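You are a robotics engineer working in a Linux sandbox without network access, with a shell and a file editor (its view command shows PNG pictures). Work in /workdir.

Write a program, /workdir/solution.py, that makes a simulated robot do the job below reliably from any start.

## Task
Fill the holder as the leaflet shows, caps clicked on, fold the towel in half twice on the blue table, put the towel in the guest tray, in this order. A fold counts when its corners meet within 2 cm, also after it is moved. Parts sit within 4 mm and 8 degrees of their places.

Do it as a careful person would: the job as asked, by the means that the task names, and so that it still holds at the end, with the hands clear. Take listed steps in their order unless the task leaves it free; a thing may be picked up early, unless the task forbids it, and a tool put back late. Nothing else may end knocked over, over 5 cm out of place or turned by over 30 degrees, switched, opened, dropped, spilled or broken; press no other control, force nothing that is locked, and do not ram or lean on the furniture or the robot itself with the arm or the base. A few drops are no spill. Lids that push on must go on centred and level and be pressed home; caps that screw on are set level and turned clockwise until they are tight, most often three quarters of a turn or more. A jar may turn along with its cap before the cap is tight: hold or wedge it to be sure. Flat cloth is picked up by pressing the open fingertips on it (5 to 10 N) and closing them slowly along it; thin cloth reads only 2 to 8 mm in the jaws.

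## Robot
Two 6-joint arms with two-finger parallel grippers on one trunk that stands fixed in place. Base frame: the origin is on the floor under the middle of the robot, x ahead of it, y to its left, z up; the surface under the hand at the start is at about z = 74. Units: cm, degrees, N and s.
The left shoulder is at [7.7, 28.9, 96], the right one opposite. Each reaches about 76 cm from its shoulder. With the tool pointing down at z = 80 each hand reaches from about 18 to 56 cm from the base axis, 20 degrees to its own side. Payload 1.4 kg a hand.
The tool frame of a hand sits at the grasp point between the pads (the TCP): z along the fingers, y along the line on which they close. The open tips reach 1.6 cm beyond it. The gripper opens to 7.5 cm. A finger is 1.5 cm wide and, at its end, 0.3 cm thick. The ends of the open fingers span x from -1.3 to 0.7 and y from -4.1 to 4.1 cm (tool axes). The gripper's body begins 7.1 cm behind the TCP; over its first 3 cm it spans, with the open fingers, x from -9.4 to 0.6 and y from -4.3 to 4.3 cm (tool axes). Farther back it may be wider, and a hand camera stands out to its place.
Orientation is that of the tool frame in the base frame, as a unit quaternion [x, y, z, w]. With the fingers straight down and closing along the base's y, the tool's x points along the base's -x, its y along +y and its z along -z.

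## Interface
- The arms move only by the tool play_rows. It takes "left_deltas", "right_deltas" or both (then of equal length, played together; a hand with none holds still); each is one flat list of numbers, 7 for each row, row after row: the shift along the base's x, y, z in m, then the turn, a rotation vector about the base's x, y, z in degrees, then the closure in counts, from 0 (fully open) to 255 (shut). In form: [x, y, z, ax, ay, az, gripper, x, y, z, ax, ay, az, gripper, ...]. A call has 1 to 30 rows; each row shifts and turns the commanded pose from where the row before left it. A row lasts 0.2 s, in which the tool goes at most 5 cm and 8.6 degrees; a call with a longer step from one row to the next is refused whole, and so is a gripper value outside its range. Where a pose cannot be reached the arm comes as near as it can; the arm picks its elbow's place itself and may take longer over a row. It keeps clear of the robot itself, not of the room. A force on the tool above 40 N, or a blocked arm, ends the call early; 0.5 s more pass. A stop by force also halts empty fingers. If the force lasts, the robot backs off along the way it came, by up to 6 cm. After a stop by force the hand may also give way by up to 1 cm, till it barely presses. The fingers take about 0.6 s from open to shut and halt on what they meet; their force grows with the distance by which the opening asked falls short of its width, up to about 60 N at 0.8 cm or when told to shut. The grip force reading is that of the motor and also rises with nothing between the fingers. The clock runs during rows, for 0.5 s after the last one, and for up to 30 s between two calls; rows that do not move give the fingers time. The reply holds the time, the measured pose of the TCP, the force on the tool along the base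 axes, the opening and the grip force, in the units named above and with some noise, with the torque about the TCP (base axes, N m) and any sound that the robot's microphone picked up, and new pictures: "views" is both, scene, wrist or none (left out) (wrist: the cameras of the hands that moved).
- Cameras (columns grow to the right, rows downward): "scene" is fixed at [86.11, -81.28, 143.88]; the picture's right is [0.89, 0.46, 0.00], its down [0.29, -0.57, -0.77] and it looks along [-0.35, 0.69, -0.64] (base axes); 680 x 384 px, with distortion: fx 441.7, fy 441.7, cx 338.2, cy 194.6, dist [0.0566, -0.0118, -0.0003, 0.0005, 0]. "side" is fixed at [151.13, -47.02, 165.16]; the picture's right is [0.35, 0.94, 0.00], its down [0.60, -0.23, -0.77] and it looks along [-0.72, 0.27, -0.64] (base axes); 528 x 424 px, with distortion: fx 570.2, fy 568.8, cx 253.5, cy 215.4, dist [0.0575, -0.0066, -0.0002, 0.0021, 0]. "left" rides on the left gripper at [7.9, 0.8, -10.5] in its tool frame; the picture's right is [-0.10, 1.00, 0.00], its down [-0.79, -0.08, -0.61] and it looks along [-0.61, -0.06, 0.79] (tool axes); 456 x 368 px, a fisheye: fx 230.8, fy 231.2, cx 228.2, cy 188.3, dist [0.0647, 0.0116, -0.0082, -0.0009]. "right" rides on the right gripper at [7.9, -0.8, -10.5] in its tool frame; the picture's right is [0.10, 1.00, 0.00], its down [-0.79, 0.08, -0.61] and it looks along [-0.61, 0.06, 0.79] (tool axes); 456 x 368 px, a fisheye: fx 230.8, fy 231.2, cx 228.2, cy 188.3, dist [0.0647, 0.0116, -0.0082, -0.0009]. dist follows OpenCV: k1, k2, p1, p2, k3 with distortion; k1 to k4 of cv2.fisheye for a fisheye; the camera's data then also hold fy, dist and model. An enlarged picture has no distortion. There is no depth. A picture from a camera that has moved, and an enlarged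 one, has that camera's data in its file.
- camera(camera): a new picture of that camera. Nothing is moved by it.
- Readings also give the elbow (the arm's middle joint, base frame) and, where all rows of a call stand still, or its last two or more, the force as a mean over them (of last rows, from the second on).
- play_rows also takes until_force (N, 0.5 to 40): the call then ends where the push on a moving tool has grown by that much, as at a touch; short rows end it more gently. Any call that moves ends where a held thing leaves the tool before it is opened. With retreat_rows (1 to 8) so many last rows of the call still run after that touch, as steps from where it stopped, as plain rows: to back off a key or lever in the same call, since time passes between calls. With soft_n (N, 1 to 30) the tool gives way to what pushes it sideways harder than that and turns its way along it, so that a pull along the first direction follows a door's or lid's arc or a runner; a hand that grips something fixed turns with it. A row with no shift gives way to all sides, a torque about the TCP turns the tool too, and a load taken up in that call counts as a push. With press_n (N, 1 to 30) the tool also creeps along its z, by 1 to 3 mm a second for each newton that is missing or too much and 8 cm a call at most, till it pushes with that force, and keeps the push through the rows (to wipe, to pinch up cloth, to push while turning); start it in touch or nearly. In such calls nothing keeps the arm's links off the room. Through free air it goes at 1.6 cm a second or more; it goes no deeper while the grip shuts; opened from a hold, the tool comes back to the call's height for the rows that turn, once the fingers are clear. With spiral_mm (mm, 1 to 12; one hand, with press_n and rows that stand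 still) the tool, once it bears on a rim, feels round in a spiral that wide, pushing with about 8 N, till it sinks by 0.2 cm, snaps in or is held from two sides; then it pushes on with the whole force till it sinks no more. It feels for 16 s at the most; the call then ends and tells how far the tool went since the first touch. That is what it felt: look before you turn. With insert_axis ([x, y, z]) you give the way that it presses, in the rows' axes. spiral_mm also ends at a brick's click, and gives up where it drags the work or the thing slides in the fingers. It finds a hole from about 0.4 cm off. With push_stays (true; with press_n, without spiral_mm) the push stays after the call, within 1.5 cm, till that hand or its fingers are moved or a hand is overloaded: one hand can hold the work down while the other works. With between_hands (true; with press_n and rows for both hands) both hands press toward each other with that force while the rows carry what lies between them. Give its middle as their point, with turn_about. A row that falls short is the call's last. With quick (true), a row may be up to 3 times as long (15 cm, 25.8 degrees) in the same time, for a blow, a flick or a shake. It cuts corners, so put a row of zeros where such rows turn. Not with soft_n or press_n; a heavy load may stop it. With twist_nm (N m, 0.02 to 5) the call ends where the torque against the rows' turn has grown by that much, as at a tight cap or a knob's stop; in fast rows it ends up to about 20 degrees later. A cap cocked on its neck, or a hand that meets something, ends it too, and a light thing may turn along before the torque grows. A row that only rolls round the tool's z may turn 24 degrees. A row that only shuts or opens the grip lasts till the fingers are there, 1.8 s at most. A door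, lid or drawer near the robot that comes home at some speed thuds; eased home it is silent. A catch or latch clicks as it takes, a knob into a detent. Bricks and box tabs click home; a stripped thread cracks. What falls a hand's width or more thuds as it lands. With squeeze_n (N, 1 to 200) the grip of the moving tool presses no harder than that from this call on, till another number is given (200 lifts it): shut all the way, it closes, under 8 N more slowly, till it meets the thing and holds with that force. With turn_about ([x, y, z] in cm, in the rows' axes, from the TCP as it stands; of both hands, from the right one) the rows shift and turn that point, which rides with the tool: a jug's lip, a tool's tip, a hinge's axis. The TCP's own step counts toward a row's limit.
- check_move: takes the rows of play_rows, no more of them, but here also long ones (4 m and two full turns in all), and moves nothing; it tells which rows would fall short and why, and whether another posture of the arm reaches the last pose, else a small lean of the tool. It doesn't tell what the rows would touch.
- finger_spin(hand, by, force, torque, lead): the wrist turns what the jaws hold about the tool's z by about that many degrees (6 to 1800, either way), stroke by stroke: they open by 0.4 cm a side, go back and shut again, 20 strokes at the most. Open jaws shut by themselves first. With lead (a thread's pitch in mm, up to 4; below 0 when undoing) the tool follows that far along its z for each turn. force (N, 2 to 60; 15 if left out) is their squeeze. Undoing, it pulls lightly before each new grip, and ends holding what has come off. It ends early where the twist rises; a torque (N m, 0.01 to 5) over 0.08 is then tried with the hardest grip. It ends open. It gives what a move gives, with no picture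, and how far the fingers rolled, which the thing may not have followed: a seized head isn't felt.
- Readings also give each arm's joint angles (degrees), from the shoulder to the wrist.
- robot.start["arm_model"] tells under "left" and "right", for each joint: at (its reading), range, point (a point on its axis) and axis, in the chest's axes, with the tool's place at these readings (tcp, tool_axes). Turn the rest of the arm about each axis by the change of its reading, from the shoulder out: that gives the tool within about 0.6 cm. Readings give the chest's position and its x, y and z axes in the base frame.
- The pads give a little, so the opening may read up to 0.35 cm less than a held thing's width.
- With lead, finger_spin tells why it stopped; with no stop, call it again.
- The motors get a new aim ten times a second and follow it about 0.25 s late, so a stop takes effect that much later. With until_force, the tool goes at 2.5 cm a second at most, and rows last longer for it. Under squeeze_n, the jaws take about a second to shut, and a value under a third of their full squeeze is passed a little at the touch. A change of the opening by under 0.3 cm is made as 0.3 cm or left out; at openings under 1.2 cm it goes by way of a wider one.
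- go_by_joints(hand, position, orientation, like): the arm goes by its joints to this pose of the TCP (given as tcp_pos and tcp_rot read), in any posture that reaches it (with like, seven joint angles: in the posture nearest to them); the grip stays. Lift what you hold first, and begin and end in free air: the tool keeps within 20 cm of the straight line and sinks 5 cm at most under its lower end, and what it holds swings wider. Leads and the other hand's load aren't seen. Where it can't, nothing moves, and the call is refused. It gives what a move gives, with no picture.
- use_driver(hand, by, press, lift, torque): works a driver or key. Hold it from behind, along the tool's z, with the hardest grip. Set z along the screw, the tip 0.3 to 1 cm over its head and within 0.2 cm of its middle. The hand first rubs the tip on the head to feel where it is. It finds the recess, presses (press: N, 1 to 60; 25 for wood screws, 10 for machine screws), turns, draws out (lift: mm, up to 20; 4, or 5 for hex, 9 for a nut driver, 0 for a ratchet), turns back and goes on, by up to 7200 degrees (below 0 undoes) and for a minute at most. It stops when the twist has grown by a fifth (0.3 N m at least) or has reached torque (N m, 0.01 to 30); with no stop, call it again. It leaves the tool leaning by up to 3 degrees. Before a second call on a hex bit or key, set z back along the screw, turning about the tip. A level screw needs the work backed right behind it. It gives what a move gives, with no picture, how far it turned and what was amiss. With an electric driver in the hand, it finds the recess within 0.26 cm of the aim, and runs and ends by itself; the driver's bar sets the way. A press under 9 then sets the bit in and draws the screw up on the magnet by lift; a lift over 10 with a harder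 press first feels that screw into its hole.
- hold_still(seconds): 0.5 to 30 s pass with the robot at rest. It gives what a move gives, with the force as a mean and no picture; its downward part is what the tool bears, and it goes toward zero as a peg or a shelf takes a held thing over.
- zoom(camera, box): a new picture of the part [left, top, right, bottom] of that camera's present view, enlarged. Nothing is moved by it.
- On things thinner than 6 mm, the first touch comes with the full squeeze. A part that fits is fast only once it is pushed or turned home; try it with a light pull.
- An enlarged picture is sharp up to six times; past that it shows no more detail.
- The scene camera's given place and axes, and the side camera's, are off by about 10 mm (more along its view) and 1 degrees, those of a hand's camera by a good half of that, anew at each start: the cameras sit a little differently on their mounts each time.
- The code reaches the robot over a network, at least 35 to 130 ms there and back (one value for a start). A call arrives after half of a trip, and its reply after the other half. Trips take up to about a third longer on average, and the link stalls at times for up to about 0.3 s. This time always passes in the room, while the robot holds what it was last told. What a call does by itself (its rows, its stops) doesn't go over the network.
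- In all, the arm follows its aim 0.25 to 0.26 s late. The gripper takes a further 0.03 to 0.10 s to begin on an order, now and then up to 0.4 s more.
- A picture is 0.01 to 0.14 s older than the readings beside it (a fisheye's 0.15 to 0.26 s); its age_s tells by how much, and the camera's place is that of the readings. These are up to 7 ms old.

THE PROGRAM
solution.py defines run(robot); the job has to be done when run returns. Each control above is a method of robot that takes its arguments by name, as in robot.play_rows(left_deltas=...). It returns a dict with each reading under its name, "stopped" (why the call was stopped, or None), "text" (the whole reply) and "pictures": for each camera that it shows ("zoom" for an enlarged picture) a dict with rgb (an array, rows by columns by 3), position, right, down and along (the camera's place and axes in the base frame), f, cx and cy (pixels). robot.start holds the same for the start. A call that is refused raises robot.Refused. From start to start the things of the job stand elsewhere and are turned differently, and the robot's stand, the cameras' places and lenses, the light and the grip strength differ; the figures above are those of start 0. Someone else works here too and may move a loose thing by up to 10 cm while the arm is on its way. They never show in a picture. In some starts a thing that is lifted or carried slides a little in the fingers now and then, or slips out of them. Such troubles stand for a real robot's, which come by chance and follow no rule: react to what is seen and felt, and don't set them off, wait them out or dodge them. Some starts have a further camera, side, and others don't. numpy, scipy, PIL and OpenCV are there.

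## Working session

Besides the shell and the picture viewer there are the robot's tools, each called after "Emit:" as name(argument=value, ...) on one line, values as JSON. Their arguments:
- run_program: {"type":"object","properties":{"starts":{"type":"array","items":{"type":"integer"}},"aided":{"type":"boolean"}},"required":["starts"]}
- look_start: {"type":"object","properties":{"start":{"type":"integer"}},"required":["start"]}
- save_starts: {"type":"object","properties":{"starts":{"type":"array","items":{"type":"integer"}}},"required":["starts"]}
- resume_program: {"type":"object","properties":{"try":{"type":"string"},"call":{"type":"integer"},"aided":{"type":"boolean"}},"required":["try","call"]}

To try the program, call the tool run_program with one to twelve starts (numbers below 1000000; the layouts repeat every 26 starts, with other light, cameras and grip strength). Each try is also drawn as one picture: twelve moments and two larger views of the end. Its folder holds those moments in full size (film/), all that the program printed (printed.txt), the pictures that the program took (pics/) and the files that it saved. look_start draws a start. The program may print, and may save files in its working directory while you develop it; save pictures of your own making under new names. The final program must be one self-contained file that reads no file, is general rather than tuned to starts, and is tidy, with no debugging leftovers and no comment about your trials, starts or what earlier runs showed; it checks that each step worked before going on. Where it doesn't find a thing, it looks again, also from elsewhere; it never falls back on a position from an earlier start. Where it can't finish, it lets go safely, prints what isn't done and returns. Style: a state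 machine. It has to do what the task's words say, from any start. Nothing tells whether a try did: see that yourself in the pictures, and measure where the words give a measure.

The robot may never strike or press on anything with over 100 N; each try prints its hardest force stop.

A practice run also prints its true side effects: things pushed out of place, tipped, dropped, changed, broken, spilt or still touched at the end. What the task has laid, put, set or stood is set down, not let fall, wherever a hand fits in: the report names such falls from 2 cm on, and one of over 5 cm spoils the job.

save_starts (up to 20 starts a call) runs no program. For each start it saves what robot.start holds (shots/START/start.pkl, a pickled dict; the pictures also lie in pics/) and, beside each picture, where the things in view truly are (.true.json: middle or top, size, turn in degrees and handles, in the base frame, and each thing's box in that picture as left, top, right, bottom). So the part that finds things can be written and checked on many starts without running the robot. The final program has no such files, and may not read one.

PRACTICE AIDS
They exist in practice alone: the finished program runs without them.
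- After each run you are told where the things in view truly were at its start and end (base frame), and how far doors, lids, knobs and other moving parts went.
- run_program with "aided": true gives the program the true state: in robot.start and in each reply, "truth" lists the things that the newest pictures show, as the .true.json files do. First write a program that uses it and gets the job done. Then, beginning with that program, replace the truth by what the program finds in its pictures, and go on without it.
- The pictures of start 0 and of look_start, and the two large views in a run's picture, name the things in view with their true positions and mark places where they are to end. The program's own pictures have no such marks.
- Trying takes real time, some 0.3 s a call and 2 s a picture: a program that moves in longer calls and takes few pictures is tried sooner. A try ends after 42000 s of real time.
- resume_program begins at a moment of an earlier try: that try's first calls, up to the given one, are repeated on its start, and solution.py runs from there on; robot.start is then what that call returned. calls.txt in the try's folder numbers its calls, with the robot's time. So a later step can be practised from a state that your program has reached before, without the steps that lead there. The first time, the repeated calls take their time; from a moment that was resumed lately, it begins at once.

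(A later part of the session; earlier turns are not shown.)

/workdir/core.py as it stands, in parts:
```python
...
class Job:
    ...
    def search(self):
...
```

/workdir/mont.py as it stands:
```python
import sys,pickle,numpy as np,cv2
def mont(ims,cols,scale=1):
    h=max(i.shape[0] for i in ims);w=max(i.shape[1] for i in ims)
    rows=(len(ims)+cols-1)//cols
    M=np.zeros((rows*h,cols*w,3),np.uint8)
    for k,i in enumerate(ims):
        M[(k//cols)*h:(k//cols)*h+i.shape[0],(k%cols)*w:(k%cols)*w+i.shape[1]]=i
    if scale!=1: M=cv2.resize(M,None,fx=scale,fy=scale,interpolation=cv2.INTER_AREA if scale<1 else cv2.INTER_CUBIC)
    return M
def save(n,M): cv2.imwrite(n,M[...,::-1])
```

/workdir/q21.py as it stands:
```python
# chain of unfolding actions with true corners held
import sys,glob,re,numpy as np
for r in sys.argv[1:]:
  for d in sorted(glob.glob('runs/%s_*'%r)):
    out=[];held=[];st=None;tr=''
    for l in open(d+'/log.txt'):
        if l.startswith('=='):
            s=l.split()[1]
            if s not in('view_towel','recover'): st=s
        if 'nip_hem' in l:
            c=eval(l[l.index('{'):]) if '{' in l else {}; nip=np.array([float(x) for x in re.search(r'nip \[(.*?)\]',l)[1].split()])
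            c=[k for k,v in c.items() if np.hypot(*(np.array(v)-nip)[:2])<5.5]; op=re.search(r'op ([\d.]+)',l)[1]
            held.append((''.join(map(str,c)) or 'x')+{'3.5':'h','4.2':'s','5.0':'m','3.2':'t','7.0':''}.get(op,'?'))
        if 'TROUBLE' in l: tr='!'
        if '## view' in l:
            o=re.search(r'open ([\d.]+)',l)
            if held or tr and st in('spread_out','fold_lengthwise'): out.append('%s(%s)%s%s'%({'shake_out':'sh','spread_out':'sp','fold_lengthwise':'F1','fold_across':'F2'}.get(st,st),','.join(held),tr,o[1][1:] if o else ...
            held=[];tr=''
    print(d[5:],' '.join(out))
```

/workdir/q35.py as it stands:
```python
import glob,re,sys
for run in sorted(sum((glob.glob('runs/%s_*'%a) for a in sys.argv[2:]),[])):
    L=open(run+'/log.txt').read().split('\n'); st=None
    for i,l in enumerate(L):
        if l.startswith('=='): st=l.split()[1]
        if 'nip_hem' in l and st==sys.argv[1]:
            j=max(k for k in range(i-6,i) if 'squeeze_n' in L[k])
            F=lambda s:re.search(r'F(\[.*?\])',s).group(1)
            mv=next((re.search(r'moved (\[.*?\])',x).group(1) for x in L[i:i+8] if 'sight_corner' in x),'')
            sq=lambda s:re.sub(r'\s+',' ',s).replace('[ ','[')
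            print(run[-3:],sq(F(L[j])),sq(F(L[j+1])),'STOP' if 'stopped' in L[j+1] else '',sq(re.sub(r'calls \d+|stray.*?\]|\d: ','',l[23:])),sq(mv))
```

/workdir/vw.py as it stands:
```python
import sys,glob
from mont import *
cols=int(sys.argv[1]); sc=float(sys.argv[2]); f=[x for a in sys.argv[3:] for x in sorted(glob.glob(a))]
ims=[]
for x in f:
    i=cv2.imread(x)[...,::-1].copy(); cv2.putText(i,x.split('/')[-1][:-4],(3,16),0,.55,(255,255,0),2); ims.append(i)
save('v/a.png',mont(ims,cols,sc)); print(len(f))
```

```bash
cd /workdir; cat > fin.py <<'E'
import glob,re,sys,numpy as np
for run in sorted(sum((glob.glob('runs/%s_*'%a) for a in sys.argv[1:]),[])):
    out=[]
    for l in open(run+'/log.txt'):
        if 'FINISH' in l:
            c=np.array(eval(re.search(r'\[\[.*?\]\]',l).group())); n=np.linalg.norm
            out.append('%.1f/%.1f(3d %.1f) u%s'%(n((c-np.roll(c,1,0))[:,:2],axis=1).max(),n((c-np.roll(c,2,0))[:,:2],axis=1).max(),n(c-np.roll(c,1,0),axis=1).max(),l.split()[7]))
    print(run[-3:],'L%d'%(int(run[-3:])%26),' | '.join(out))
E
python fin.py 093; python st.py 093 | awk '!s[$0]++'; python q21.py 093 | cut -c1-260
```

```text
244 L10 1.2/0.9(3d 1.8) u8 | 1.4/1.9(3d 2.4) u6
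245 L11 1.3/1.7(3d 2.0) u10
246 L12 1.4/1.6(3d 4.8) u3 | 1.5/1.9(3d 2.1) u6 | 1.3/1.5(3d 1.8) u5
248 L14 1.3/2.0(3d 2.3) u4 | 1.5/1.8(3d 2.3) u3 | 1.4/1.3(3d 2.1) u9
252 L18 1.3/1.9(3d 2.6) u5
256 L22 2.2/1.9(3d 3.3) u4 | 1.2/1.1(3d 2.1) u7
258 L24 2.2/1.8(3d 3.9) u4 | 2.1/1.4(3d 2.7) u4
260 L0 1.2/1.5(3d 2.1) u4 | 1.5/0.9(3d 2.5) u6
262 L2 1.4/1.3(3d 2.3) u3 | 2.5/1.4(3d 3.1) u4 | 1.4/1.6(3d 1.7) u6
264 L4 1.7/1.7(3d 2.4) u6 | 2.3/2.2(3d 2.3) u6
267 L7 
268 L8 1.4/1.5(3d 2.0) u6 | 1.5/1.8(3d 2.2) u8

tart244 434 1: [-0.2 -0.1] [0.4 0.5] len 39.6 2: [-0.2 -2.   0.3] [-0.4 -2.2  1.1] [ 0.5 -2.3  1.9] [-0.3 -3.6  2.2] 3: [-0.4  1.1  1.3] [0.3 0.9 2. ] [-0.2  0.2  2.6] 
tart244 699 1: [-0.5 -0.3] [0.4 0.6] len 39.9 2: [-0.1 -2.3  0.3] [-0.5 -2.7  0.8] [ 0.9 -2.1  1.4] [ 0.3 -3.5  2.6] 3: [-0.2  0.9  1. ] [1.1 1.5 1.5] [0.5 0.3 3.1] 
tart245 328 1: [-0.2 -0.2] [0.2 0.5] len 39.5 2: [-0.2 -1.7  0.3] [-0.4 -2.   0.8] [ 1.1 -1.9  1.7] [ 0.7 -3.4  2.8] 
tart245 558 1: [0.2 0.2] [-0.1  0.8] len 39.4 2: [-0.1 -1.9  0.4] [ 0.1 -1.7  0.9] [ 0.1 -1.5  1.6] [ 0.1 -2.9  2.5] 3: [0.3 1.3 0.9] [0.5 1.6 1.4] [0.  0.7 2.7] 
tart246 354 1: [ 0.3 -0.1] [-0.6  0.8] len 39.7 2: [-0.1 -2.6  0.3] [ 0.1 -2.6  0.9] [-0.2 -2.9  2. ] [ 0.  -4.1  2.5] 3: [-0.8  0.7  3. ] [-0.9  0.4  3.9] [-0.5 -1.   5.5] 
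tart246 600 1: [0.5 0.2] [-0.7  0.7] len 39.7 2: [-0.2 -2.3  0.3] [ 0.3 -2.2  0.9] [-0.2 -2.5  2.1] [-0.2 -3.9  2.4] 3: [0.3 1.2 1.1] [-0.2  0.9  1.9] [-0.3 -0.6  2.8] 
tart246 815 1: [ 0.2 -0. ] [-0.1  0.4] len 39.6 2: [-0.2 -2.2  0.3] [ 0.1 -2.3  0.9] [-0.3 -2.1  1.5] [-0.4 -3.7  2. ] 3: [0.1 0.9 1.2] [-0.3  1.4  1.6] [-0.5  0.1  2.5] 
tart248 364 1: [-0.1 -0.3] [-0.6  0.6] len 39.8 2: [ 0.  -2.5  0.3] [-0.1 -2.5  0.9] [-0.3 -2.5  1.4] [-0.3 -4.   2.6] 3: [-0.2  1.3  0.8] [-0.   2.   1.3] [0.1 1.  2.9] 
tart248 509 1: [ 0.4 -0. ] [0.  0.9] len 39.8 2: [-0.  -2.7  0.3] [ 0.3 -2.6  0.9] [-0.2 -2.3  1.4] [-0.8 -3.8  2.1] 3: [1.  1.  1.3] [0.3 1.5 3. ] [-0.7  0.4  3. ] 
tart248 748 1: [ 0.1 -0.1] [-0.2  0.7] len 39.7 2: [-0.  -3.2  0.3] [-0.1 -3.2  0.9] [ 1.4 -2.7  1.8] [ 0.4 -4.1  2.2] 
tart248 914 1: [-0.6 -0.3] [-0.3  0.3] len 39.5 2: [-0.2 -2.4  0.4] [-0.7 -2.5  1. ] [-0.9 -2.8  2.2] [-0.8 -4.3  2.3] 3: [-0.4  0.4  1.2] [-1.1  0.5  2. ] [-1.3 -0.5  2.4] 
tart252 382 1: [0.2 0. ] [-0.3  0.6] len 39.6 2: [ 0.1 -2.2  0.3] [ 0.2 -2.   1.1] [-0.5 -2.9  1.7] [-0.3 -3.9  2.7] 3: [-0.1  0.9  1.2] [-0.9  0.4  1.9] [-1.1 -0.6  3. ] 
tart256 423 1: [-0.2 -0.2] [-0.5  0.8] len 39.7 2: [-0.1 -2.6  0.3] [-0.3 -2.7  1.1] [-0.1 -2.4  1.9] [-0.1 -4.1  2.1] 3: [-1.8  0.1  0.9] [-1.9  0.3  2.3] [-1.9 -1.1  3.3] 
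tart256 656 1: [-0.1 -0.1] [0.3 0.7] len 39.8 2: [-0.  -2.1  0.3] [-0.1 -2.1  1.2] [ 0.2 -2.2  1.7] [-0.1 -3.2  2.4] 3: [-0.2  1.2  1.4] [-0.3  1.   1.9] [-0.3  0.1  2.9] 
tart258 420 1: [-0.  -0.3] [-0.6  0.5] len 39.6 2: [-0.1 -2.3  0.3] [-0.2 -2.5  1.2] [ 0.  -2.2  1.9] [-0.1 -3.9  2.2] 3: [-1.6  0.6  1.8] [-1.7  0.5  3.2] [-1.9 -1.1  4. ] 
tart258 606 1: [0.1 0. ] [-0.3  0.7] len 39.8 2: [-0.3 -2.6  0.3] [-0.5 -2.6  1.2] [-0.3 -2.3  1.9] [-0.3 -3.9  2.2] 3: [-2.  -0.6  0.9] [-1.4 -0.   1.9] [-1.3 -1.3  2.8] 
tart260 387 1: [ 0.3 -0.1] [-0.2  0.8] len 39.6 2: [-0.  -2.1  0.3] [ 0.1 -2.4  0.9] [-0.3 -3.   2.4] [-0.5 -4.4  2.4] 3: [0.4 1.2 0.8] [-0.2  1.2  2.6] [-0.6  0.   2.8] 
tart260 647 1: [-0.1 -0.5] [-0.4  0.5] len 39.7 2: [-0.2 -2.7  0.5] [-0.3 -2.7  1.1] [-0.6 -2.6  1.6] [-0.5 -4.2  2.2] 3: [-1.  -0.2  1.6] [-0.7  0.6  2.2] [-1.  -0.8  3.1] 
tart262 334 1: [ 0.7 -0. ] [-0.9  0.7] len 39.7 2: [-0.2 -2.6  0.3] [ 0.5 -2.5  0.9] [-0.  -2.7  1.3] [ 0.1 -4.2  2.6] 3: [0.6 1.3 0.8] [0.1 1.3 1.5] [0.3 0.4 3. ] 
tart262 528 1: [0.7 0.3] [-1.8  1.2] len 39.6 2: [-0.1 -2.2  0.3] [ 0.6 -1.8  0.7] [ 0.3 -1.7  1.8] [ 1.6 -2.6  2.3] 3: [0.8 1.2 0.8] [0.4 1.2 2. ] [2.2 1.1 2.7] 
tart262 779 1: [ 0.2 -0.3] [-0.3  0.4] len 39.8 2: [-0.1 -2.3  0.3] [ 0.1 -2.6  0.9] [ 0.1 -2.2  2. ] [-0.1 -3.6  2.3] 3: [0.  1.  1.2] [0.1 1.6 1.8] [-0.2  0.2  2.5] 
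tart264 431 1: [-0.1 -0.3] [0.  0.6] len 39.6 2: [-0.  -2.3  0.3] [-0.1 -2.6  0.9] [ 0.4 -3.   1.8] [-0.  -4.3  2.2] 3: [-0.1  0.1  1.4] [ 0.8 -0.2  2. ] [-0.3 -1.6  2.5] 
tart264 709 1: [ 0.2 -0. ] [-0.1  0.5] len 39.5 2: [-0.1 -2.6  0.3] [ 0.1 -2.6  1.1] [-0.2 -2.8  1.9] [-0.3 -4.3  2.2] 3: [1.  2.1 0.8] [0.5 2.1 1.6] [-0.2  0.6  2.4] 
tart267 472 1: [ 0.2 -0.1] [-0.1  0.8] len 39.7 2: [-0.  -2.3  0.4] [ 0.1 -2.3  0.9] [-0.2 -2.6  1.4] [-0.3 -3.7  2.3] 
tart267 781 1: [1.  0.4] [-0.1  1. ] len 39.2 2: [ 0.1 -1.9  0.3] [ 1.1 -1.4  0.8] [ 0.7 -2.3  1.7] [ 0.4 -3.   2.3] 
tart268 424 1: [0.3 0.1] [-0.2  0.8] len 39.8 2: [-0.1 -1.7  0.3] [ 0.2 -1.5  1.3] [ 0.2 -1.8  1.9] [ 0.1 -2.7  2.4] 3: [0.2 1.4 0.8] [0.1 1.5 1.6] [0.1 1.3 2.3] 
tart268 751 1: [-0.5 -0.4] [-0.3  0.5] len 39.7 2: [-0.2 -2.3  0.3] [-0.6 -2.6  1. ] [ 0.4 -2.4  2.2] [ 0.1 -3.9  2.4] 3: [0.1 0.4 1.4] [1.4 1.2 1.9] [ 1.1 -0.1  2.7] 
093_start244 sh(0s).5 sp(2h,0s).38 sh(3t).53 sp(1s,3m)!.53 sh(3s).62 sp(1s,xh).56 F1(2h,3h).52 fold stow sh(0123t).31 sh(1t).46 sp(xh,1m).51 sp(3m,2h).45 sp(3h,1m).47 F1(0h,1h).52 fold stow
093_start245 sh(2s).47 sp(3h,2h).86 F1(0h,1h).52 fold sh(0123t).72 sp(1s,3m).43 sh(0s).4 sp(2m,xm).48 sp(1h,0s).74 sp(2h,03h).0 F1(1h,0h).52 fold stow sh(xt).45 sp(xm,2h).5 sp(0m,1h).45 sp(0h,2h).47 sh(3t).47 sp(1m,3m).59 sh(2s).42 sp(0h,xm).49
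093_start246 sh(xm).42 sp(2h,0h).64 F1(12h,3h).52 fold stow sh(xt).37 sp(xs,xs).46 sp(12h,03m).38 sh(3t).49 sp(2h,3m).64 F1(12h,0h).52 fold stow sh(xt).33 sh(xt).33 sp(03m,xm).58 F1(0h,1h).0 F1(3h,2h).52 fold stow
093_start248 sh(0s).4 sp(xh,0h).78 sp(2h,3h).81 F1(1h,0h).52 fold stow sh(xt).38 sp(03m,xm).72 F1(0h,1h).52 fold stow sh(xt).46 sp(xh,0m).5 sp(12h,03h).61 sp(1h,0h).86 F1(2h,3h).52 fold sh(0123t).62 sp(3s,1m).65 sp(0h,1m).0 F1(3h,2h).51 fold stow
093_start252 sh(0s).45 sp(0h,2m).39 sh(2t).49 sp(2s,xh).57 F1(1h,0h).52 fold stow sh(xt).35 sh(xt).41 sh(3s).48 sp(3h,xh).35 sh(1t).46 sh(xs).5 sh(12t).44 sh(2m).59 sp(2s,0m).42 sh(1t).5 sp(1m,xh).53 sh(2s).44 sh(2t).49 sh(0s).52 sh(0t)!.53 sh(3s).41 sh(3t).55
093_start256 sh(0s).55 sp(0h,xh).45 sp(0s,1h).82 F1(3h,2h).51 fold stow sh(xt).51 F1(0h,12h)!.43 sh(12t).42 sp(2m,3h).51 sp(1h,0h).0 F1(2h,3h).51 fold stow sh(xt).5 sh(12t).44 sp(2h,0s).44 sp(1h,xm).41 sp(2m,0m).41
093_start258 inspect(xm).3 sh(3s).44 sp(xh,12h).53 sp(0h,1s).0 F1(3h,2h).52 fold stow sh(xt).47 sp(0s,12s).61 sp(0m,1h).0 F1(3h,2h).51 fold stow sh(xt).39 sp(0h,2h).31 sh(2t).45 sp(2m,0s).36 sh(xm).45 sp(xm,2m).38
093_start260 sh(0s).45 sp(xm,0h).53 sp(1s,3h).63 F1(1h,0h).52 fold stow sh(xt).46 sp(xh,xs).51 sp(03h,12h).64 sp(3s,1h).53 sp(0h,1s).76 F1(3h,2h).52 fold stow
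093_start262 sh(3s).53 sp(xh,3m).75 F1(1h,0h).52 fold stow sh(0123t).47 sp(2m,0s).56 sp(1h,0h).0 F1(2h,3h).52 fold stow sh(xt).35 sp(3s,xm).39 sh(3t).41 sp(3s,1s).62 sp(0h,1m).79 F1(3h,2h).52 fold stow
093_start264 sh(xs).59 sp(0s,2s).43 sh(3t).48 sp(2m,xm).59 sp(1s,0s).7 F1(2h,3h).52 fold stow sh(0123t).5 sp(3m,1m).45 sh(1t).57 sp(3m,1s).42 sp(0h,1m).8 F1(3h,2h).52 fold stow
093_start267 sh(2s).53 sp(0s,2m).47 sp(0s,1h).4 sp(0m,2m).36 sh(xt).39 sp(1m,xs).65 sp(2h,3m).85 F1(1h,0h).52 fold sh(0123t).51 sh(0t).58 sp(1h,xm).67 sh(2m).46 sp(0s,2m).39 sh(3t).53 sp(1m,3m).6 sp(1m,0h).8 F1(2h,3h).52 fold sh(0123t).75
093_start268 sh(0s).42 sp(0m,2m).46 sp()!.48 sp(0m,1h).79 F1(3h,2h).52 fold stow sh(0123t).48 sp(0m,xh).29 sh(0t).37 sp(0m,2m).62 sh(1s).46 sp(1s,3m).61 sp(2h,3m).0 F1(1h,0h).52 fold stow
```

```bash
cd /workdir && python q35.py stow 093 | cut -c1-200; ls runs/093_start258/o*stow* runs/093_start256/o*stow* | tr '\n' ' '; python vw.py 6 0.55 'runs/093_start258/o*stow*' 'runs/093_start256/o*stow*'
```

```text
244 [0. -0.3 13.2] [0.5 0.6 2.5] STOP  right gap 1.12 47.1 nip [5.4 -1.5 1.1] tilt 13 side -1 {[2.2, 0.9, 0.6], [1.5, 0.9, 5.3], [2.5, 1.3, 2.1], [2.1, 1.7, 1.3]} 
244 [-0.2 0.1 12.4] [-2.3 -2.8 16.2]   right gap 1.2 48.5 nip [5. -1.7 0.3] tilt 13 side -1 {[2.5, 0.8, 1.2], [1.1, 0.7, 0.8], [1.6, 0.4, 0.3], [1.9, 0.5, 4.9]} 
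245 [-0.5 -0.1 13.4] [-0.5 -1.1 13.2]   right gap 1.13 53.9 nip [5. -1.9 0.1] tilt 35 side -1 {[3.2, -0.4, 1.0], [3.3, -0.0, 1.9], [3.1, 0.9, 4.1], [3.2, -1.1, 0.4]} 
246 [1.1 1.6 11.6] [1.1 1.8 10.9]   right gap 1.28 45.8 nip [4.7 -2. 0.1] tilt 12 side -1 {[2.5, 1.2, 0.3], [1.0, -0.3, 5.1], [0.8, 0.8, 2.1], [2.3, 0.8, 0.8]} 
246 [-0.6 1.4 10.9] [-0.4 -4. 15.1]   right gap 1.22 47.3 nip [4.7 -1.2 0. ] tilt 12 side -1 {[1.6, 0.5, 0.6], [0.9, 1.6, 1.3], [1.1, -0.2, 5.3], [0.7, 0.2, 0.3]} 
246 [0.5 0.1 11.9] [-1.1 -5.6 18.6]   right gap 1.27 46.6 nip [4.7 -1.5 0. ] tilt 12 side -1 {[0.1, 0.5, 4.0], [1.0, -0.1, 0.2], [1.1, 0.2, 0.7], [1.1, 1.7, 1.4]} 
248 [0. 0.7 13.2] [-1. -1.2 14.1]   right gap 1.14 59.1 nip [4.7 -1.6 -0. ] tilt 35 side -1 {[0.9, -0.4, 1.1], [1.3, 0.8, 1.6], [1.0, 0.8, 4.3], [1.3, -1.0, 0.2]} 
248 [-1.8 0.8 12.5] [-0.3 1.2 12.1]   right gap 1.18 58.3 nip [4.9 -2.2 0.1] tilt 35 side -1 {[1.8, -0.7, 1.3], [2.7, -1.2, 0.8], [2.2, -1.4, 0.7], [2.0, 0.7, 4.6]} 
248 [-1.8 -0.7 15. ] [-2. -2.1 14.6]   right gap 1.1 59.8 nip [4.8 -1.7 0.1] tilt 35 side -1 {[1.9, 0.2, 3.3], [2.2, -0.5, 0.2], [2.0, -0.8, 0.6], [1.7, 0.6, 1.2]} 
252 [0. 0. 14.6] [-1.1 -1.6 15.6]   right gap 1.15 54.8 nip [4.7 -1.3 0.2] tilt 4 side -1 {[2.4, 1.4, 0.6], [0.9, 1.6, 3.3], [0.7, 0.2, 4.2], [2.3, 1.1, 0.2]} 
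256 [0. 0.3 13.2] [0.2 -4.7 16.6]   right gap 1.28 47.8 nip [5. -1.5 0.3] tilt 5 side -1 {[1.1, 0.0, 4.2], [2.9, 1.1, 0.3], [2.2, 1.2, 0.7], [2.2, 1.5, 1.2]} 
256 [0. 0.2 13.9] [-0.1 -0.5 13.5]   right gap 1.31 50.9 nip [5.2 -2.1 0.3] tilt -3 side -1 {[1.6, -2.5, 0.6], [2.7, -1.2, 6.0], [1.8, 0.3, 2.0], [1.8, -0.1, 0.5]} 
258 [-0.3 1. 13.3] [0.1 -0.8 16.2]   right gap 1.41 52.4 nip [5. -1.7 0.2] tilt -2 side -1 {[1.5, 0.3, 4.1], [3.0, 1.1, 0.2], [2.5, 1.3, 0.6], [2.1, 1.8, 1.4]} 
258 [0.7 1.6 13.8] [0.3 -1.1 15.9]   right gap 1.26 51.7 nip [4.9 -1.8 0.1] tilt -3 side -1 {[1.0, 0.0, 3.6], [3.0, 0.6, 0.2], [2.6, 1.3, 0.6], [2.5, 1.4, 1.2]} 
260 [-0.3 -0.3 13.8] [-1.5 -0.6 13.6]   right gap 1.1 59.9 nip [4.9 -1.9 0.1] tilt 35 side -1 {[2.5, -0.2, 0.9], [2.0, 1.0, 4.1], [1.9, 0.1, 3.7], [2.6, -0.8, 0.3]} 
260 [-0.1 0.4 13.2] [-1.3 -2.1 13.6]   right gap 1.25 54.0 nip [4.8 -1.7 0.2] tilt 34 side -1 {[2.4, 1.2, 4.3], [3.2, -0.1, 0.2], [2.3, -0.3, 1.0], [2.5, 1.0, 1.3]} 
262 [-0.1 1.3 14. ] [-1. -0.3 13.9]   left gap 1.23 49.5 nip [5.3 -1.7 0.3] tilt 13 side -1 {[2.2, -0.1, 0.3], [1.6, 0.9, 1.3], [2.2, -0.8, 5.4], [1.6, -0.2, 0.2]} 
262 [-1.3 1.1 12.2] [-0.8 -0.3 13.8]   left gap 1.19 50.4 nip [5.2 -1.6 0.2] tilt 13 side -1 {[1.8, 0.6, 0.3], [2.7, 0.2, 4.2], [1.8, 1.0, 2.6], [2.4, 0.7, 0.5]} 
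262 [-0.9 0.8 18.1] [-0.8 0. 11.9]   left gap 1.15 49.8 nip [5.2 -1.8 0.3] tilt 13 side -1 {[1.1, 0.3, 4.1], [2.1, 0.3, 0.2], [2.3, 0.4, 0.8], [2.3, 1.1, 1.1]} 
264 [-2.6 1.2 17.4] [-0.8 -1.4 13.3]   left gap 1.33 49.4 nip [5.2 -1.1 0.4] tilt 35 side -1 {[2.0, -0.7, 0.3], [2.0, 1.1, 4.6], [2.6, 2.4, 4.5], [1.9, 0.6, 0.3]} 
264 [-3.4 2.5 19.5] [0.3 -3. 14.9]   left gap 1.33 50.0 nip [5.1 -0.8 0.4] tilt 36 side -1 {[1.5, 1.7, 4.9], [1.6, -0.3, 0.6], [1.6, 0.3, 1.2], [1.3, 1.5, 1.3]} 
268 [-1.1 -0.3 13.2] [-3.6 -0.3 14.7]   left gap 1.12 58.4 nip [5.1 -1.4 0.3] tilt 43 side -1 {[0.8, 2.0, 4.1], [0.7, -0.3, 0.2], [0.8, 0.0, 0.9], [1.2, 1.1, 1.4]} 
268 [-2.7 3. 15.6] [-4.5 0.2 15.8]   left gap 1.16 58.3 nip [5. -0.8 0.4] tilt 43 side -1 {[1.1, 1.0, 0.5], [2.0, 1.2, 2.0], [2.2, 2.4, 3.7], [2.5, 1.3, 0.2]} 
runs/093_start256/o0458_stow_si.png runs/093_start256/o0460_stow_si.png runs/093_start256/o0462_stow_si.png runs/093_start256/o0467_stow_si.png runs/093_start256/o0692_stow_si.png runs/093_start256/o0694_stow_si.png runs/093_start256/o0696_stow_si.png runs/093_start256/o0701_stow_si.png runs/093_start258/o0456_stow_si.png runs/093_start258/o0458_stow_si.png runs/093_start258/o0460_stow_si.png runs/093_start258/o0465_stow_si.png runs/093_start258/o0642_stow_si.png runs/093_start258/o0644_stow_si.png runs/093_start258/o0646_stow_si.png runs/093_start258/o0651_stow_si.png 16
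```

View /workdir/v/a.png

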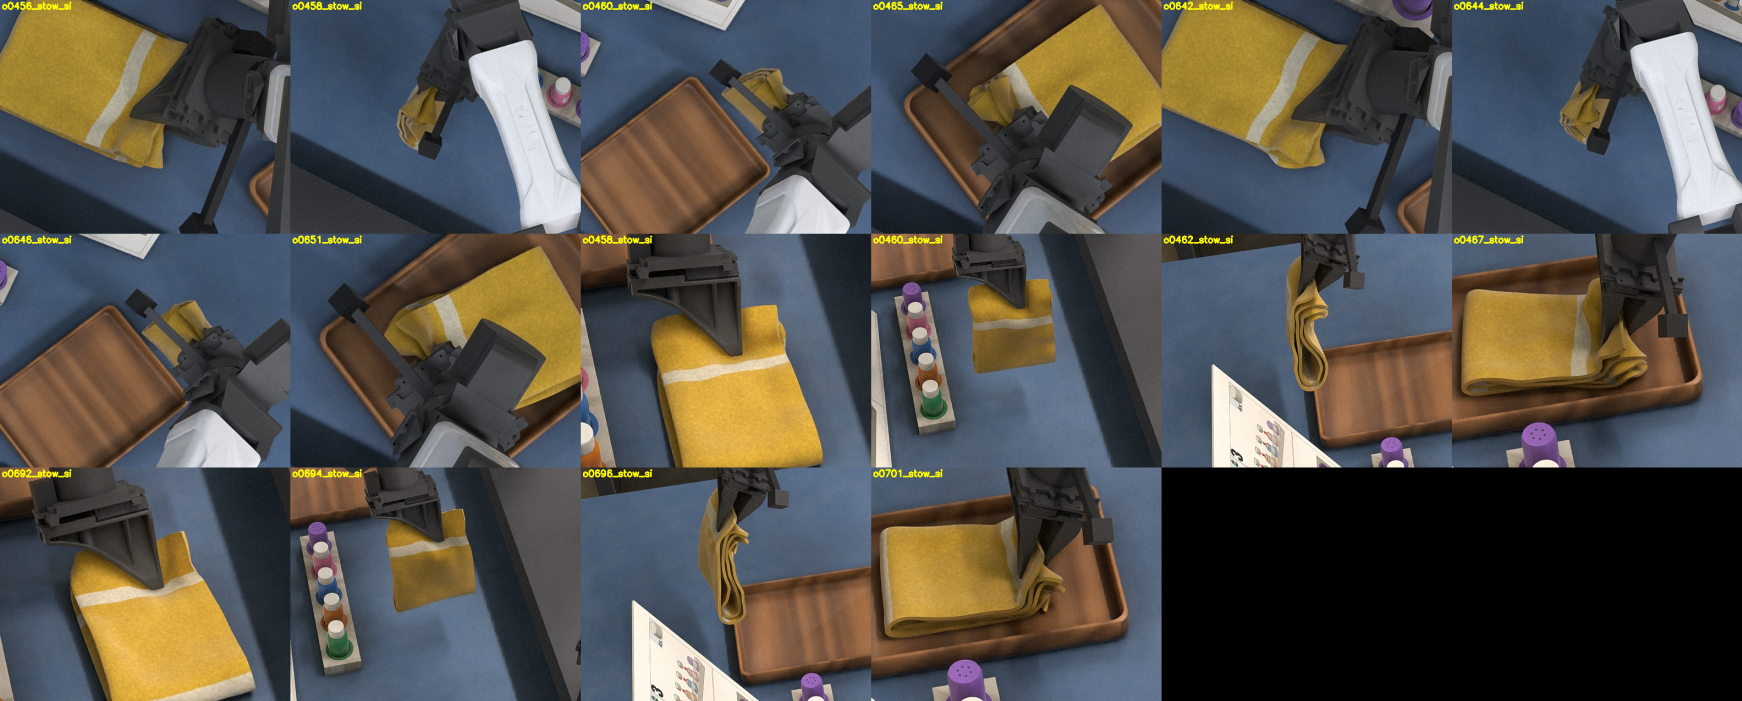

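```bash
cd /workdir; for r in runs/06[5-9]_* runs/07[0-8]_*; do echo -n "${r#runs/} "; cat $r/printed.txt | tr '\n' ' ' | cut -c1-260; echo; done
```

```text
065_start168 {'chunk': 2} b,c,d [0.8 1.5 0.8] [-0.   1.8  1.6] [-0.8  0.2  3.4] [' op 7 right calls 18 gap 1.05 47.1 stray [-0'] 

066_start180 {'chunk': 2} b,c,d [-0.3  1.7  1. ] [-0.7  1.4  1.9] [-0.5  0.8  2.7] [' op 7 right calls 18 gap 1.05 50.7 stray [-0'] 

067_start168 {'chunk': 2, 'lean': 48, 'press': 9, 'op': 7.4} b,c,d [-1.1  0.8  0.9] [-0.5  0.9  1.5] [-0.6  0.   4.2] [' op 7.4 right calls 18 gap 1.17 50.2 stray ['] 

068_start168 {'chunk': 2, 'lean': 40, 'press': 16, 'rest': 0.34, 'op': 7.4} b,c,d [-1.2  0.7  1. ] [-0.9  1.   1.6] [-1.1 -0.1  3.7] [' op 7.4 right calls 10 gap 1.34 47.7 stray ['] 

069_start168 {'out': [(0, 0, -0.5), (-1.5, 3.5, -0.5)], 'open': 3} b,c,d [0.1 1.  3.2] [0.6 1.1 3.8] [-0.  -0.6  4.1] [' op 7 right calls 6 gap 1.08 46.6 stray [-0.'] 

070_start168 {'back': [(1.2, -1.5, 0)]} b,c,d [0.1 1.  1. ] [0.4 1.  1.8] [-0.3 -0.6  2.9] [' op 7 right calls 7 gap 1.2 47.9 stray [-0.1'] 

071_start168 {'op': 7.4, 'drag': 0.5, 'lean': 32} b,c,d [0.2 1.2 1.1] [0.5 1.2 1.8] [ 0.2 -0.4  3. ] [' op 7.4 right calls 7 gap 1.21 47.9 stray [-'] 

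072_start168 {'op': 7.4, 'drag': 0.9, 'lean': 32, 'press': 10} b,c,d [0.1 1.1 1. ] [0.4 2.  2.3] [-0.5 -0.2  4.5] [' op 7.4 right calls 6 gap 1.14 50.1 stray [0'] 

073_start180 {'op': 7.4, 'drag': 0.9, 'lean': 32, 'press': 10} b,c,d [0.7 1.8 0.8] [-0.3  1.8  1.8] [0.3 1.5 2.9] [' op 7.4 right calls 6 gap 1.05 51.1 stray [0'] 

074_start180 {'op': 7.4, 'drag': 0.7, 'lean': 32, 'press': 9, 'rest': 0.38} b,c,d [0.2 1.7 0.8] [-0.5  1.5  2.1] [-0.1  1.2  3.5] [' op 7.4 right calls 6 gap 1.02 53.3 stray [-'] 

075_start168 sum 2.6 worst 1.7 {'op': 7.4, 'drag': 0.2, 'lean': 32, 'peel': 5.5} b,c,d [-1.2  1.2  0.8] [-0.8  1.4  1.4] [-1.7  0.1  3.3] ['48.2'] 

076_start168 sum 2.4 worst 1.6 {'op': 7.4, 'drag': 0.2, 'lean': 40, 'carry': 40, 'down': 40, 'press': 12, 'rest': 0.3} b,c,d [0.8 0.8 1.2] [0.9 0.5 1.9] [ 0.6 -1.   3. ] ['50.0'] 

077_start180 sum 2.1 worst 1.7 {'op': 7.4, 'drag': 0.2, 'lean': 32, 'peel': 5.5} b,c,d [0.2 1.7 0.8] [-0.8  1.4  1.5] [-0.3  1.1  3.4] ['52.6'] 

078_start180 sum 1.3 worst 1.1 {'op': 7.4, 'drag': 0.2, 'lean': 40, 'carry': 40, 'down': 40, 'press': 12, 'rest': 0.3} b,c,d [0.3 1.1 0.8] [0.1 0.9 1.9] [0.9 0.7 2.5] ['53.2'] 
```

```bash
cd /workdir && ls -d runs/0[3-6]* | tr '\n' ' ' | sed 's/runs\///g; s/_start/:/g'; grep -l VARIANT runs/*/log.txt | while read f; do echo -n "${f#runs/} " | sed 's/.log.txt//'; head -c 250 $(dirname $f)/printed.txt | tr '\n' ' '; grep VARIANT $f | cut -c1-150; done | grep -v "^06[5-9]\|^07" | head -60
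```

```text
030:29 031:29 032:29 033:29 034:29 035:29 036:29 037:29 038:29 039:29 040:29 041:29 042:29 043:29 044:29 045:29 046:29 047:29 048:29 049:29 050:29 051:29 052:29 053:29 054:29 055:29 056:52 056:53 056:54 056:56 056:57 056:59 056:60 056:64 056:66 056:70 056:71 056:76 057:100 057:81 057:84 057:87 057:88 057:89 057:91 057:93 057:94 057:95 057:98 057:99 058:104 058:105 058:106 058:107 058:109 058:110 058:112 058:115 058:118 058:121 058:122 058:127 059:107 060:128 060:130 060:131 060:134 060:137 060:138 060:139 060:142 060:144 060:146 060:148 060:149 061:107 062:150 062:151 062:152 062:153 062:156 062:157 062:158 062:161 062:162 062:163 062:165 062:167 064:168 064:170 064:173 064:175 064:178 064:180 064:184 064:185 064:186 064:189 064:190 064:191 065:168 066:180 067:168 068:168 069:168 062_start150 Setback in stow: the hands stopped: stopped in row 6 (left hand): the held thing left the tool; the commanded pose is now the measured one. RuntimeError: time cap   ## VARIANT {'along': 5.5, 'h': 1.3, 'sq': 200.0, 'lean': 36.0}
  ## VARIANT {'along': 3.5, 'h': 2.8, 'sq': 12.0, 'lean': 26.0}
062_start151 Setback in pick: the cap is not as it was seen before. Setback in put: the cap does not go into its place. RuntimeError: time cap   ## VARIANT {'along': 5.5, 'h': 1.3, 'sq': 200.0, 'lean': 26.0}
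  ## VARIANT {'along': 5.5, 'h': 2.8, 'sq': 12.0, 'lean': 36.0}
  ## VARIANT {'along': 5.5, 'h': 1.3, 'sq': 12.0, 'lean': 26.0}
  ## VARIANT {'along': 3.5, 'h': 1.3, 'sq': 12.0, 'lean': 36.0}
062_start152 Setback in fold_lengthwise: the right arm cannot reach that pose.   ## VARIANT {'along': 5.5, 'h': 1.3, 'sq': 12.0, 'lean': 26.0}
062_start153 Setback in stow: the hands stopped: stopped in row 3 (right hand): the force on the tool passed its limit at 59 N (the readings are from after the stop); the commanded pose is now the measured one. RuntimeError: time cap   ## VARIANT {'along': 5.5, 'h': 2.8, 'sq': 200.0, 'lean': 36.0}
  ## VARIANT {'along': 5.5, 'h': 1.3, 'sq': 12.0, 'lean': 36.0}
  ## VARIANT {'along': 5.5, 'h': 1.3, 'sq': 200.0, 'lean': 36.0}
  ## VARIANT {'along': 5.5, 'h': 1.3, 'sq': 200.0, 'lean': 36.0}
  ## VARIANT {'along': 3.5, 'h': 2.8, 'sq': 12.0, 'lean': 26.0}
  ## VARIANT {'along': 3.5, 'h': 2.8, 'sq': 200.0, 'lean': 26.0}
062_start156 Setback in put: the left arm stopped: stopped in row 7 (left hand): the held thing left the tool; the commanded pose is now the measured one. RuntimeError: time cap   ## VARIANT {'along': 5.5, 'h': 1.3, 'sq': 12.0, 'lean': 26.0}
  ## VARIANT {'along': 5.5, 'h': 1.3, 'sq': 12.0, 'lean': 26.0}
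  ## VARIANT {'along': 3.5, 'h': 1.3, 'sq': 12.0, 'lean': 36.0}
062_start157 Setback in spread_out: the towel has slipped from the fingers. RuntimeError: time cap   ## VARIANT {'along': 3.5, 'h': 1.3, 'sq': 200.0, 'lean': 36.0}
  ## VARIANT {'along': 3.5, 'h': 1.3, 'sq': 12.0, 'lean': 26.0}
062_start161 RuntimeError: time cap   ## VARIANT {'along': 5.5, 'h': 1.3, 'sq': 200.0, 'lean': 36.0}
  ## VARIANT {'along': 3.5, 'h': 1.3, 'sq': 12.0, 'lean': 26.0}
  ## VARIANT {'along': 3.5, 'h': 2.8, 'sq': 12.0, 'lean': 26.0}
062_start162 Setback in put: the cap does not snap onto the shampoo. Setback in put: the cap does not snap onto the shampoo. RuntimeError: time cap   ## VARIANT {'along': 5.5, 'h': 1.3, 'sq': 200.0, 'lean': 26.0}
  ## VARIANT {'along': 3.5, 'h': 2.8, 'sq': 200.0, 'lean': 36.0}
  ## VARIANT {'along': 5.5, 'h': 1.3, 'sq': 200.0, 'lean': 36.0}
062_start163 Setback in fold_lengthwise: the right arm cannot reach that pose. Setback in fold_lengthwise: the right arm cannot reach that pose. Setback in fold_lengthwise: the right arm cannot reach that pose. Setback in fold_lengthwise: the hands stopped: stopp  ## VARIANT {'along': 3.5, 'h': 2.8, 'sq': 12.0, 'lean': 26.0}
  ## VARIANT {'along': 3.5, 'h': 2.8, 'sq': 12.0, 'lean': 36.0}
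  ## VARIANT {'along': 3.5, 'h': 1.3, 'sq': 12.0, 'lean': 36.0}
  ## VARIANT {'along': 3.5, 'h': 1.3, 'sq': 12.0, 'lean': 26.0}
  ## VARIANT {'along': 3.5, 'h': 2.8, 'sq': 200.0, 'lean': 36.0}
062_start167 RuntimeError: time cap   ## VARIANT {'along': 5.5, 'h': 1.3, 'sq': 200.0, 'lean': 36.0}
```

```bash
cd /workdir && grep -h "== stow" runs/093_start258/log.txt runs/093_start264/log.txt runs/093_start256/log.txt runs/093_start267/log.txt; sed -n 1,200p src/a_geometry.py | grep -n -A12 "^def tool_pose\|^def turn\|^def flat_pose" | head -60; cat mj.py
```

```text
== stow call 446 real 1275
== stow call 632 real 2176
== stow call 454 real 1440
== stow call 732 real 2536
== stow call 448 real 1183
== stow call 682 real 2198
== stow call 496 real 1718
== stow call 506 real 1739
== stow call 516 real 1761
== stow call 526 real 1781
== stow call 805 real 2948
== stow call 815 real 2969
== stow call 825 real 2990
== stow call 835 real 3010
61:def turn(axis, degrees):
62-    """Rotation about x (0), y (1) or z (2); takes arrays of angles too."""
63-    a = np.radians(degrees)
64-    i, j = (axis + 1) % 3, (axis + 2) % 3
65-    pose = np.tile(np.eye(4), np.shape(a) + (1, 1))
66-    pose[..., i, i] = pose[..., j, j] = np.cos(a)
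67-    pose[..., j, i] = np.sin(a)
68-    pose[..., i, j] = -np.sin(a)
69-    return pose
70-
71-
72-def twist(step):
73-    """Pose from a shift (first three numbers) and a rotation vector (last three)."""
--
110:def flat_pose(x, y, yaw, z=TABLE_Z):
111-    return shift([x, y, z]) @ turn(2, yaw)
112-
113-
114-def grid(*axes):
115-    return np.stack(np.meshgrid(*axes, indexing='ij'), -1).reshape(-1, len(axes)).astype(float)
116-
117-
118-inverse = np.linalg.inv
119-FINGERS_DOWN = np.diag([-1.0, 1.0, -1.0, 1.0])
120-
121-
122:def tool_pose(point, heading, tilt=0.0, roll=0.0):
123-    """Fingers down, then tilted so that they point toward the heading."""
124-    return shift(point) @ turn(2, heading) @ turn(1, -np.asarray(tilt)) @ turn(2, roll) @ FINGERS_DOWN
125-
126-
127-class Linkage:
128-    """Kinematics of one arm: yaw, three pitches, a sideways swing and a roll."""
129-
130-    AXES = (2, 1, 1, 1, 0, 2)
131-    OFFSETS = ((0, 0, 0), (2, 0, 0), (0, 0, 26.4), (24.5, 0, 6), (0, 0, -7.4), (0, 0, 0))
132-    TCP = np.array([4.4, 0, 16.63])
133-    # Mass (kg), the link that bears it and its place on that link.
134-    MASSES = ((1.2, 1, (0, 0, 13.2)), (0.9, 2, (12.2, 0, 3)), (0.45, 3, (0, 0, -3.7)),
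from rp import *
import time
def mockjob(s):
    class F:
        class Refused(Exception): pass
        start=lay.start(s)
    job=Job(F()); sc=job.scene; T=lay.things(s); t=T['blue table']; W=flat_pose(*t['top'][:2],t['yaw'])
    sc.table=W@shift([0,-35.5,0]); sc.holder_mark=sc.calibration.add_landmark(*carry(W,[0,-1.5,0])[:2],t['yaw'])
    sc.tray=flat_pose(*T['tray']['top'][:2],T['tray']['yaw']); sc.leaflet=W@shift([0,5,0])
    for k in BOTTLES: th=sc.add(k,sc.hole(k),5); th.seated=th.capped=True
    return job,W
if __name__=='__main__':
  for s in map(int,sys.argv[1:]):
    job,W=mockjob(s); arms=job.arms; t0=time.time(); f=lambda F:(place(F)[:2].round(0),'un',carry(inverse(W),place(F))[:2].round(1),round(wrap(azimuth(F[:3,0])-azimuth(W[:3,1]))))
    try: S,d=spreading_site(arms); print(s,"spread",*f(S)[1:],d,end=" ")
    except Trouble as e: print(s,e,end=' | ')
    try:
        F,sd=folding_site(arms); t1=time.time(); cs=Corner.pair(F); c1=[cheapest(hem_course(a,g,(c,FIRST_FOLD)) for g in (1,-1)) for a,c in zip(arms,cs)]; c0=[cheapest(hem_course(a,g,(p,PEEL),(c,FIRST_FOLD)) for g in (1,-1)) for a,p,c in zip(arms,Corner.pair(S),cs)]; print([round(c.cost,1) for c in c0],feasible(c0),end=' '); fl,en=cs[::sd]
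        print('fold',*f(F),sd,[(round(c.cost,1),c.facing) for c in c1],'flip',[round(Course.along(a,5,(fl,SECOND_FOLD)).cost,1) for a in arms],end=' ')
        for a in arms:
            B=Berth(a,-sd); c=Course.along(a,7,(en,LIFT_STACK)).costs+B.costs; k=c.argmin()
            if c[k]<99: co=B.plan(k)[1]; H=carry(co.pose,HANGING_STACK*(1,co.side,1)); m=inverse(job.scene.tray)@co.moved(7.2,-LONG/4).pose; print(a.hand[0],round(c[k],1),TILTS[k],'berth',place(m)[:2].round(1),round(azimuth(m[:3,0])),'room %.1f'%body_gap(H).min(),end=' ')
        print('%.0fs'%(t1-t0))
    except Trouble as e: print(e,[(a.hand[0],sd,round(Berth(a,sd).costs.min(),1)) for a in arms for sd in(1,-1)])
```

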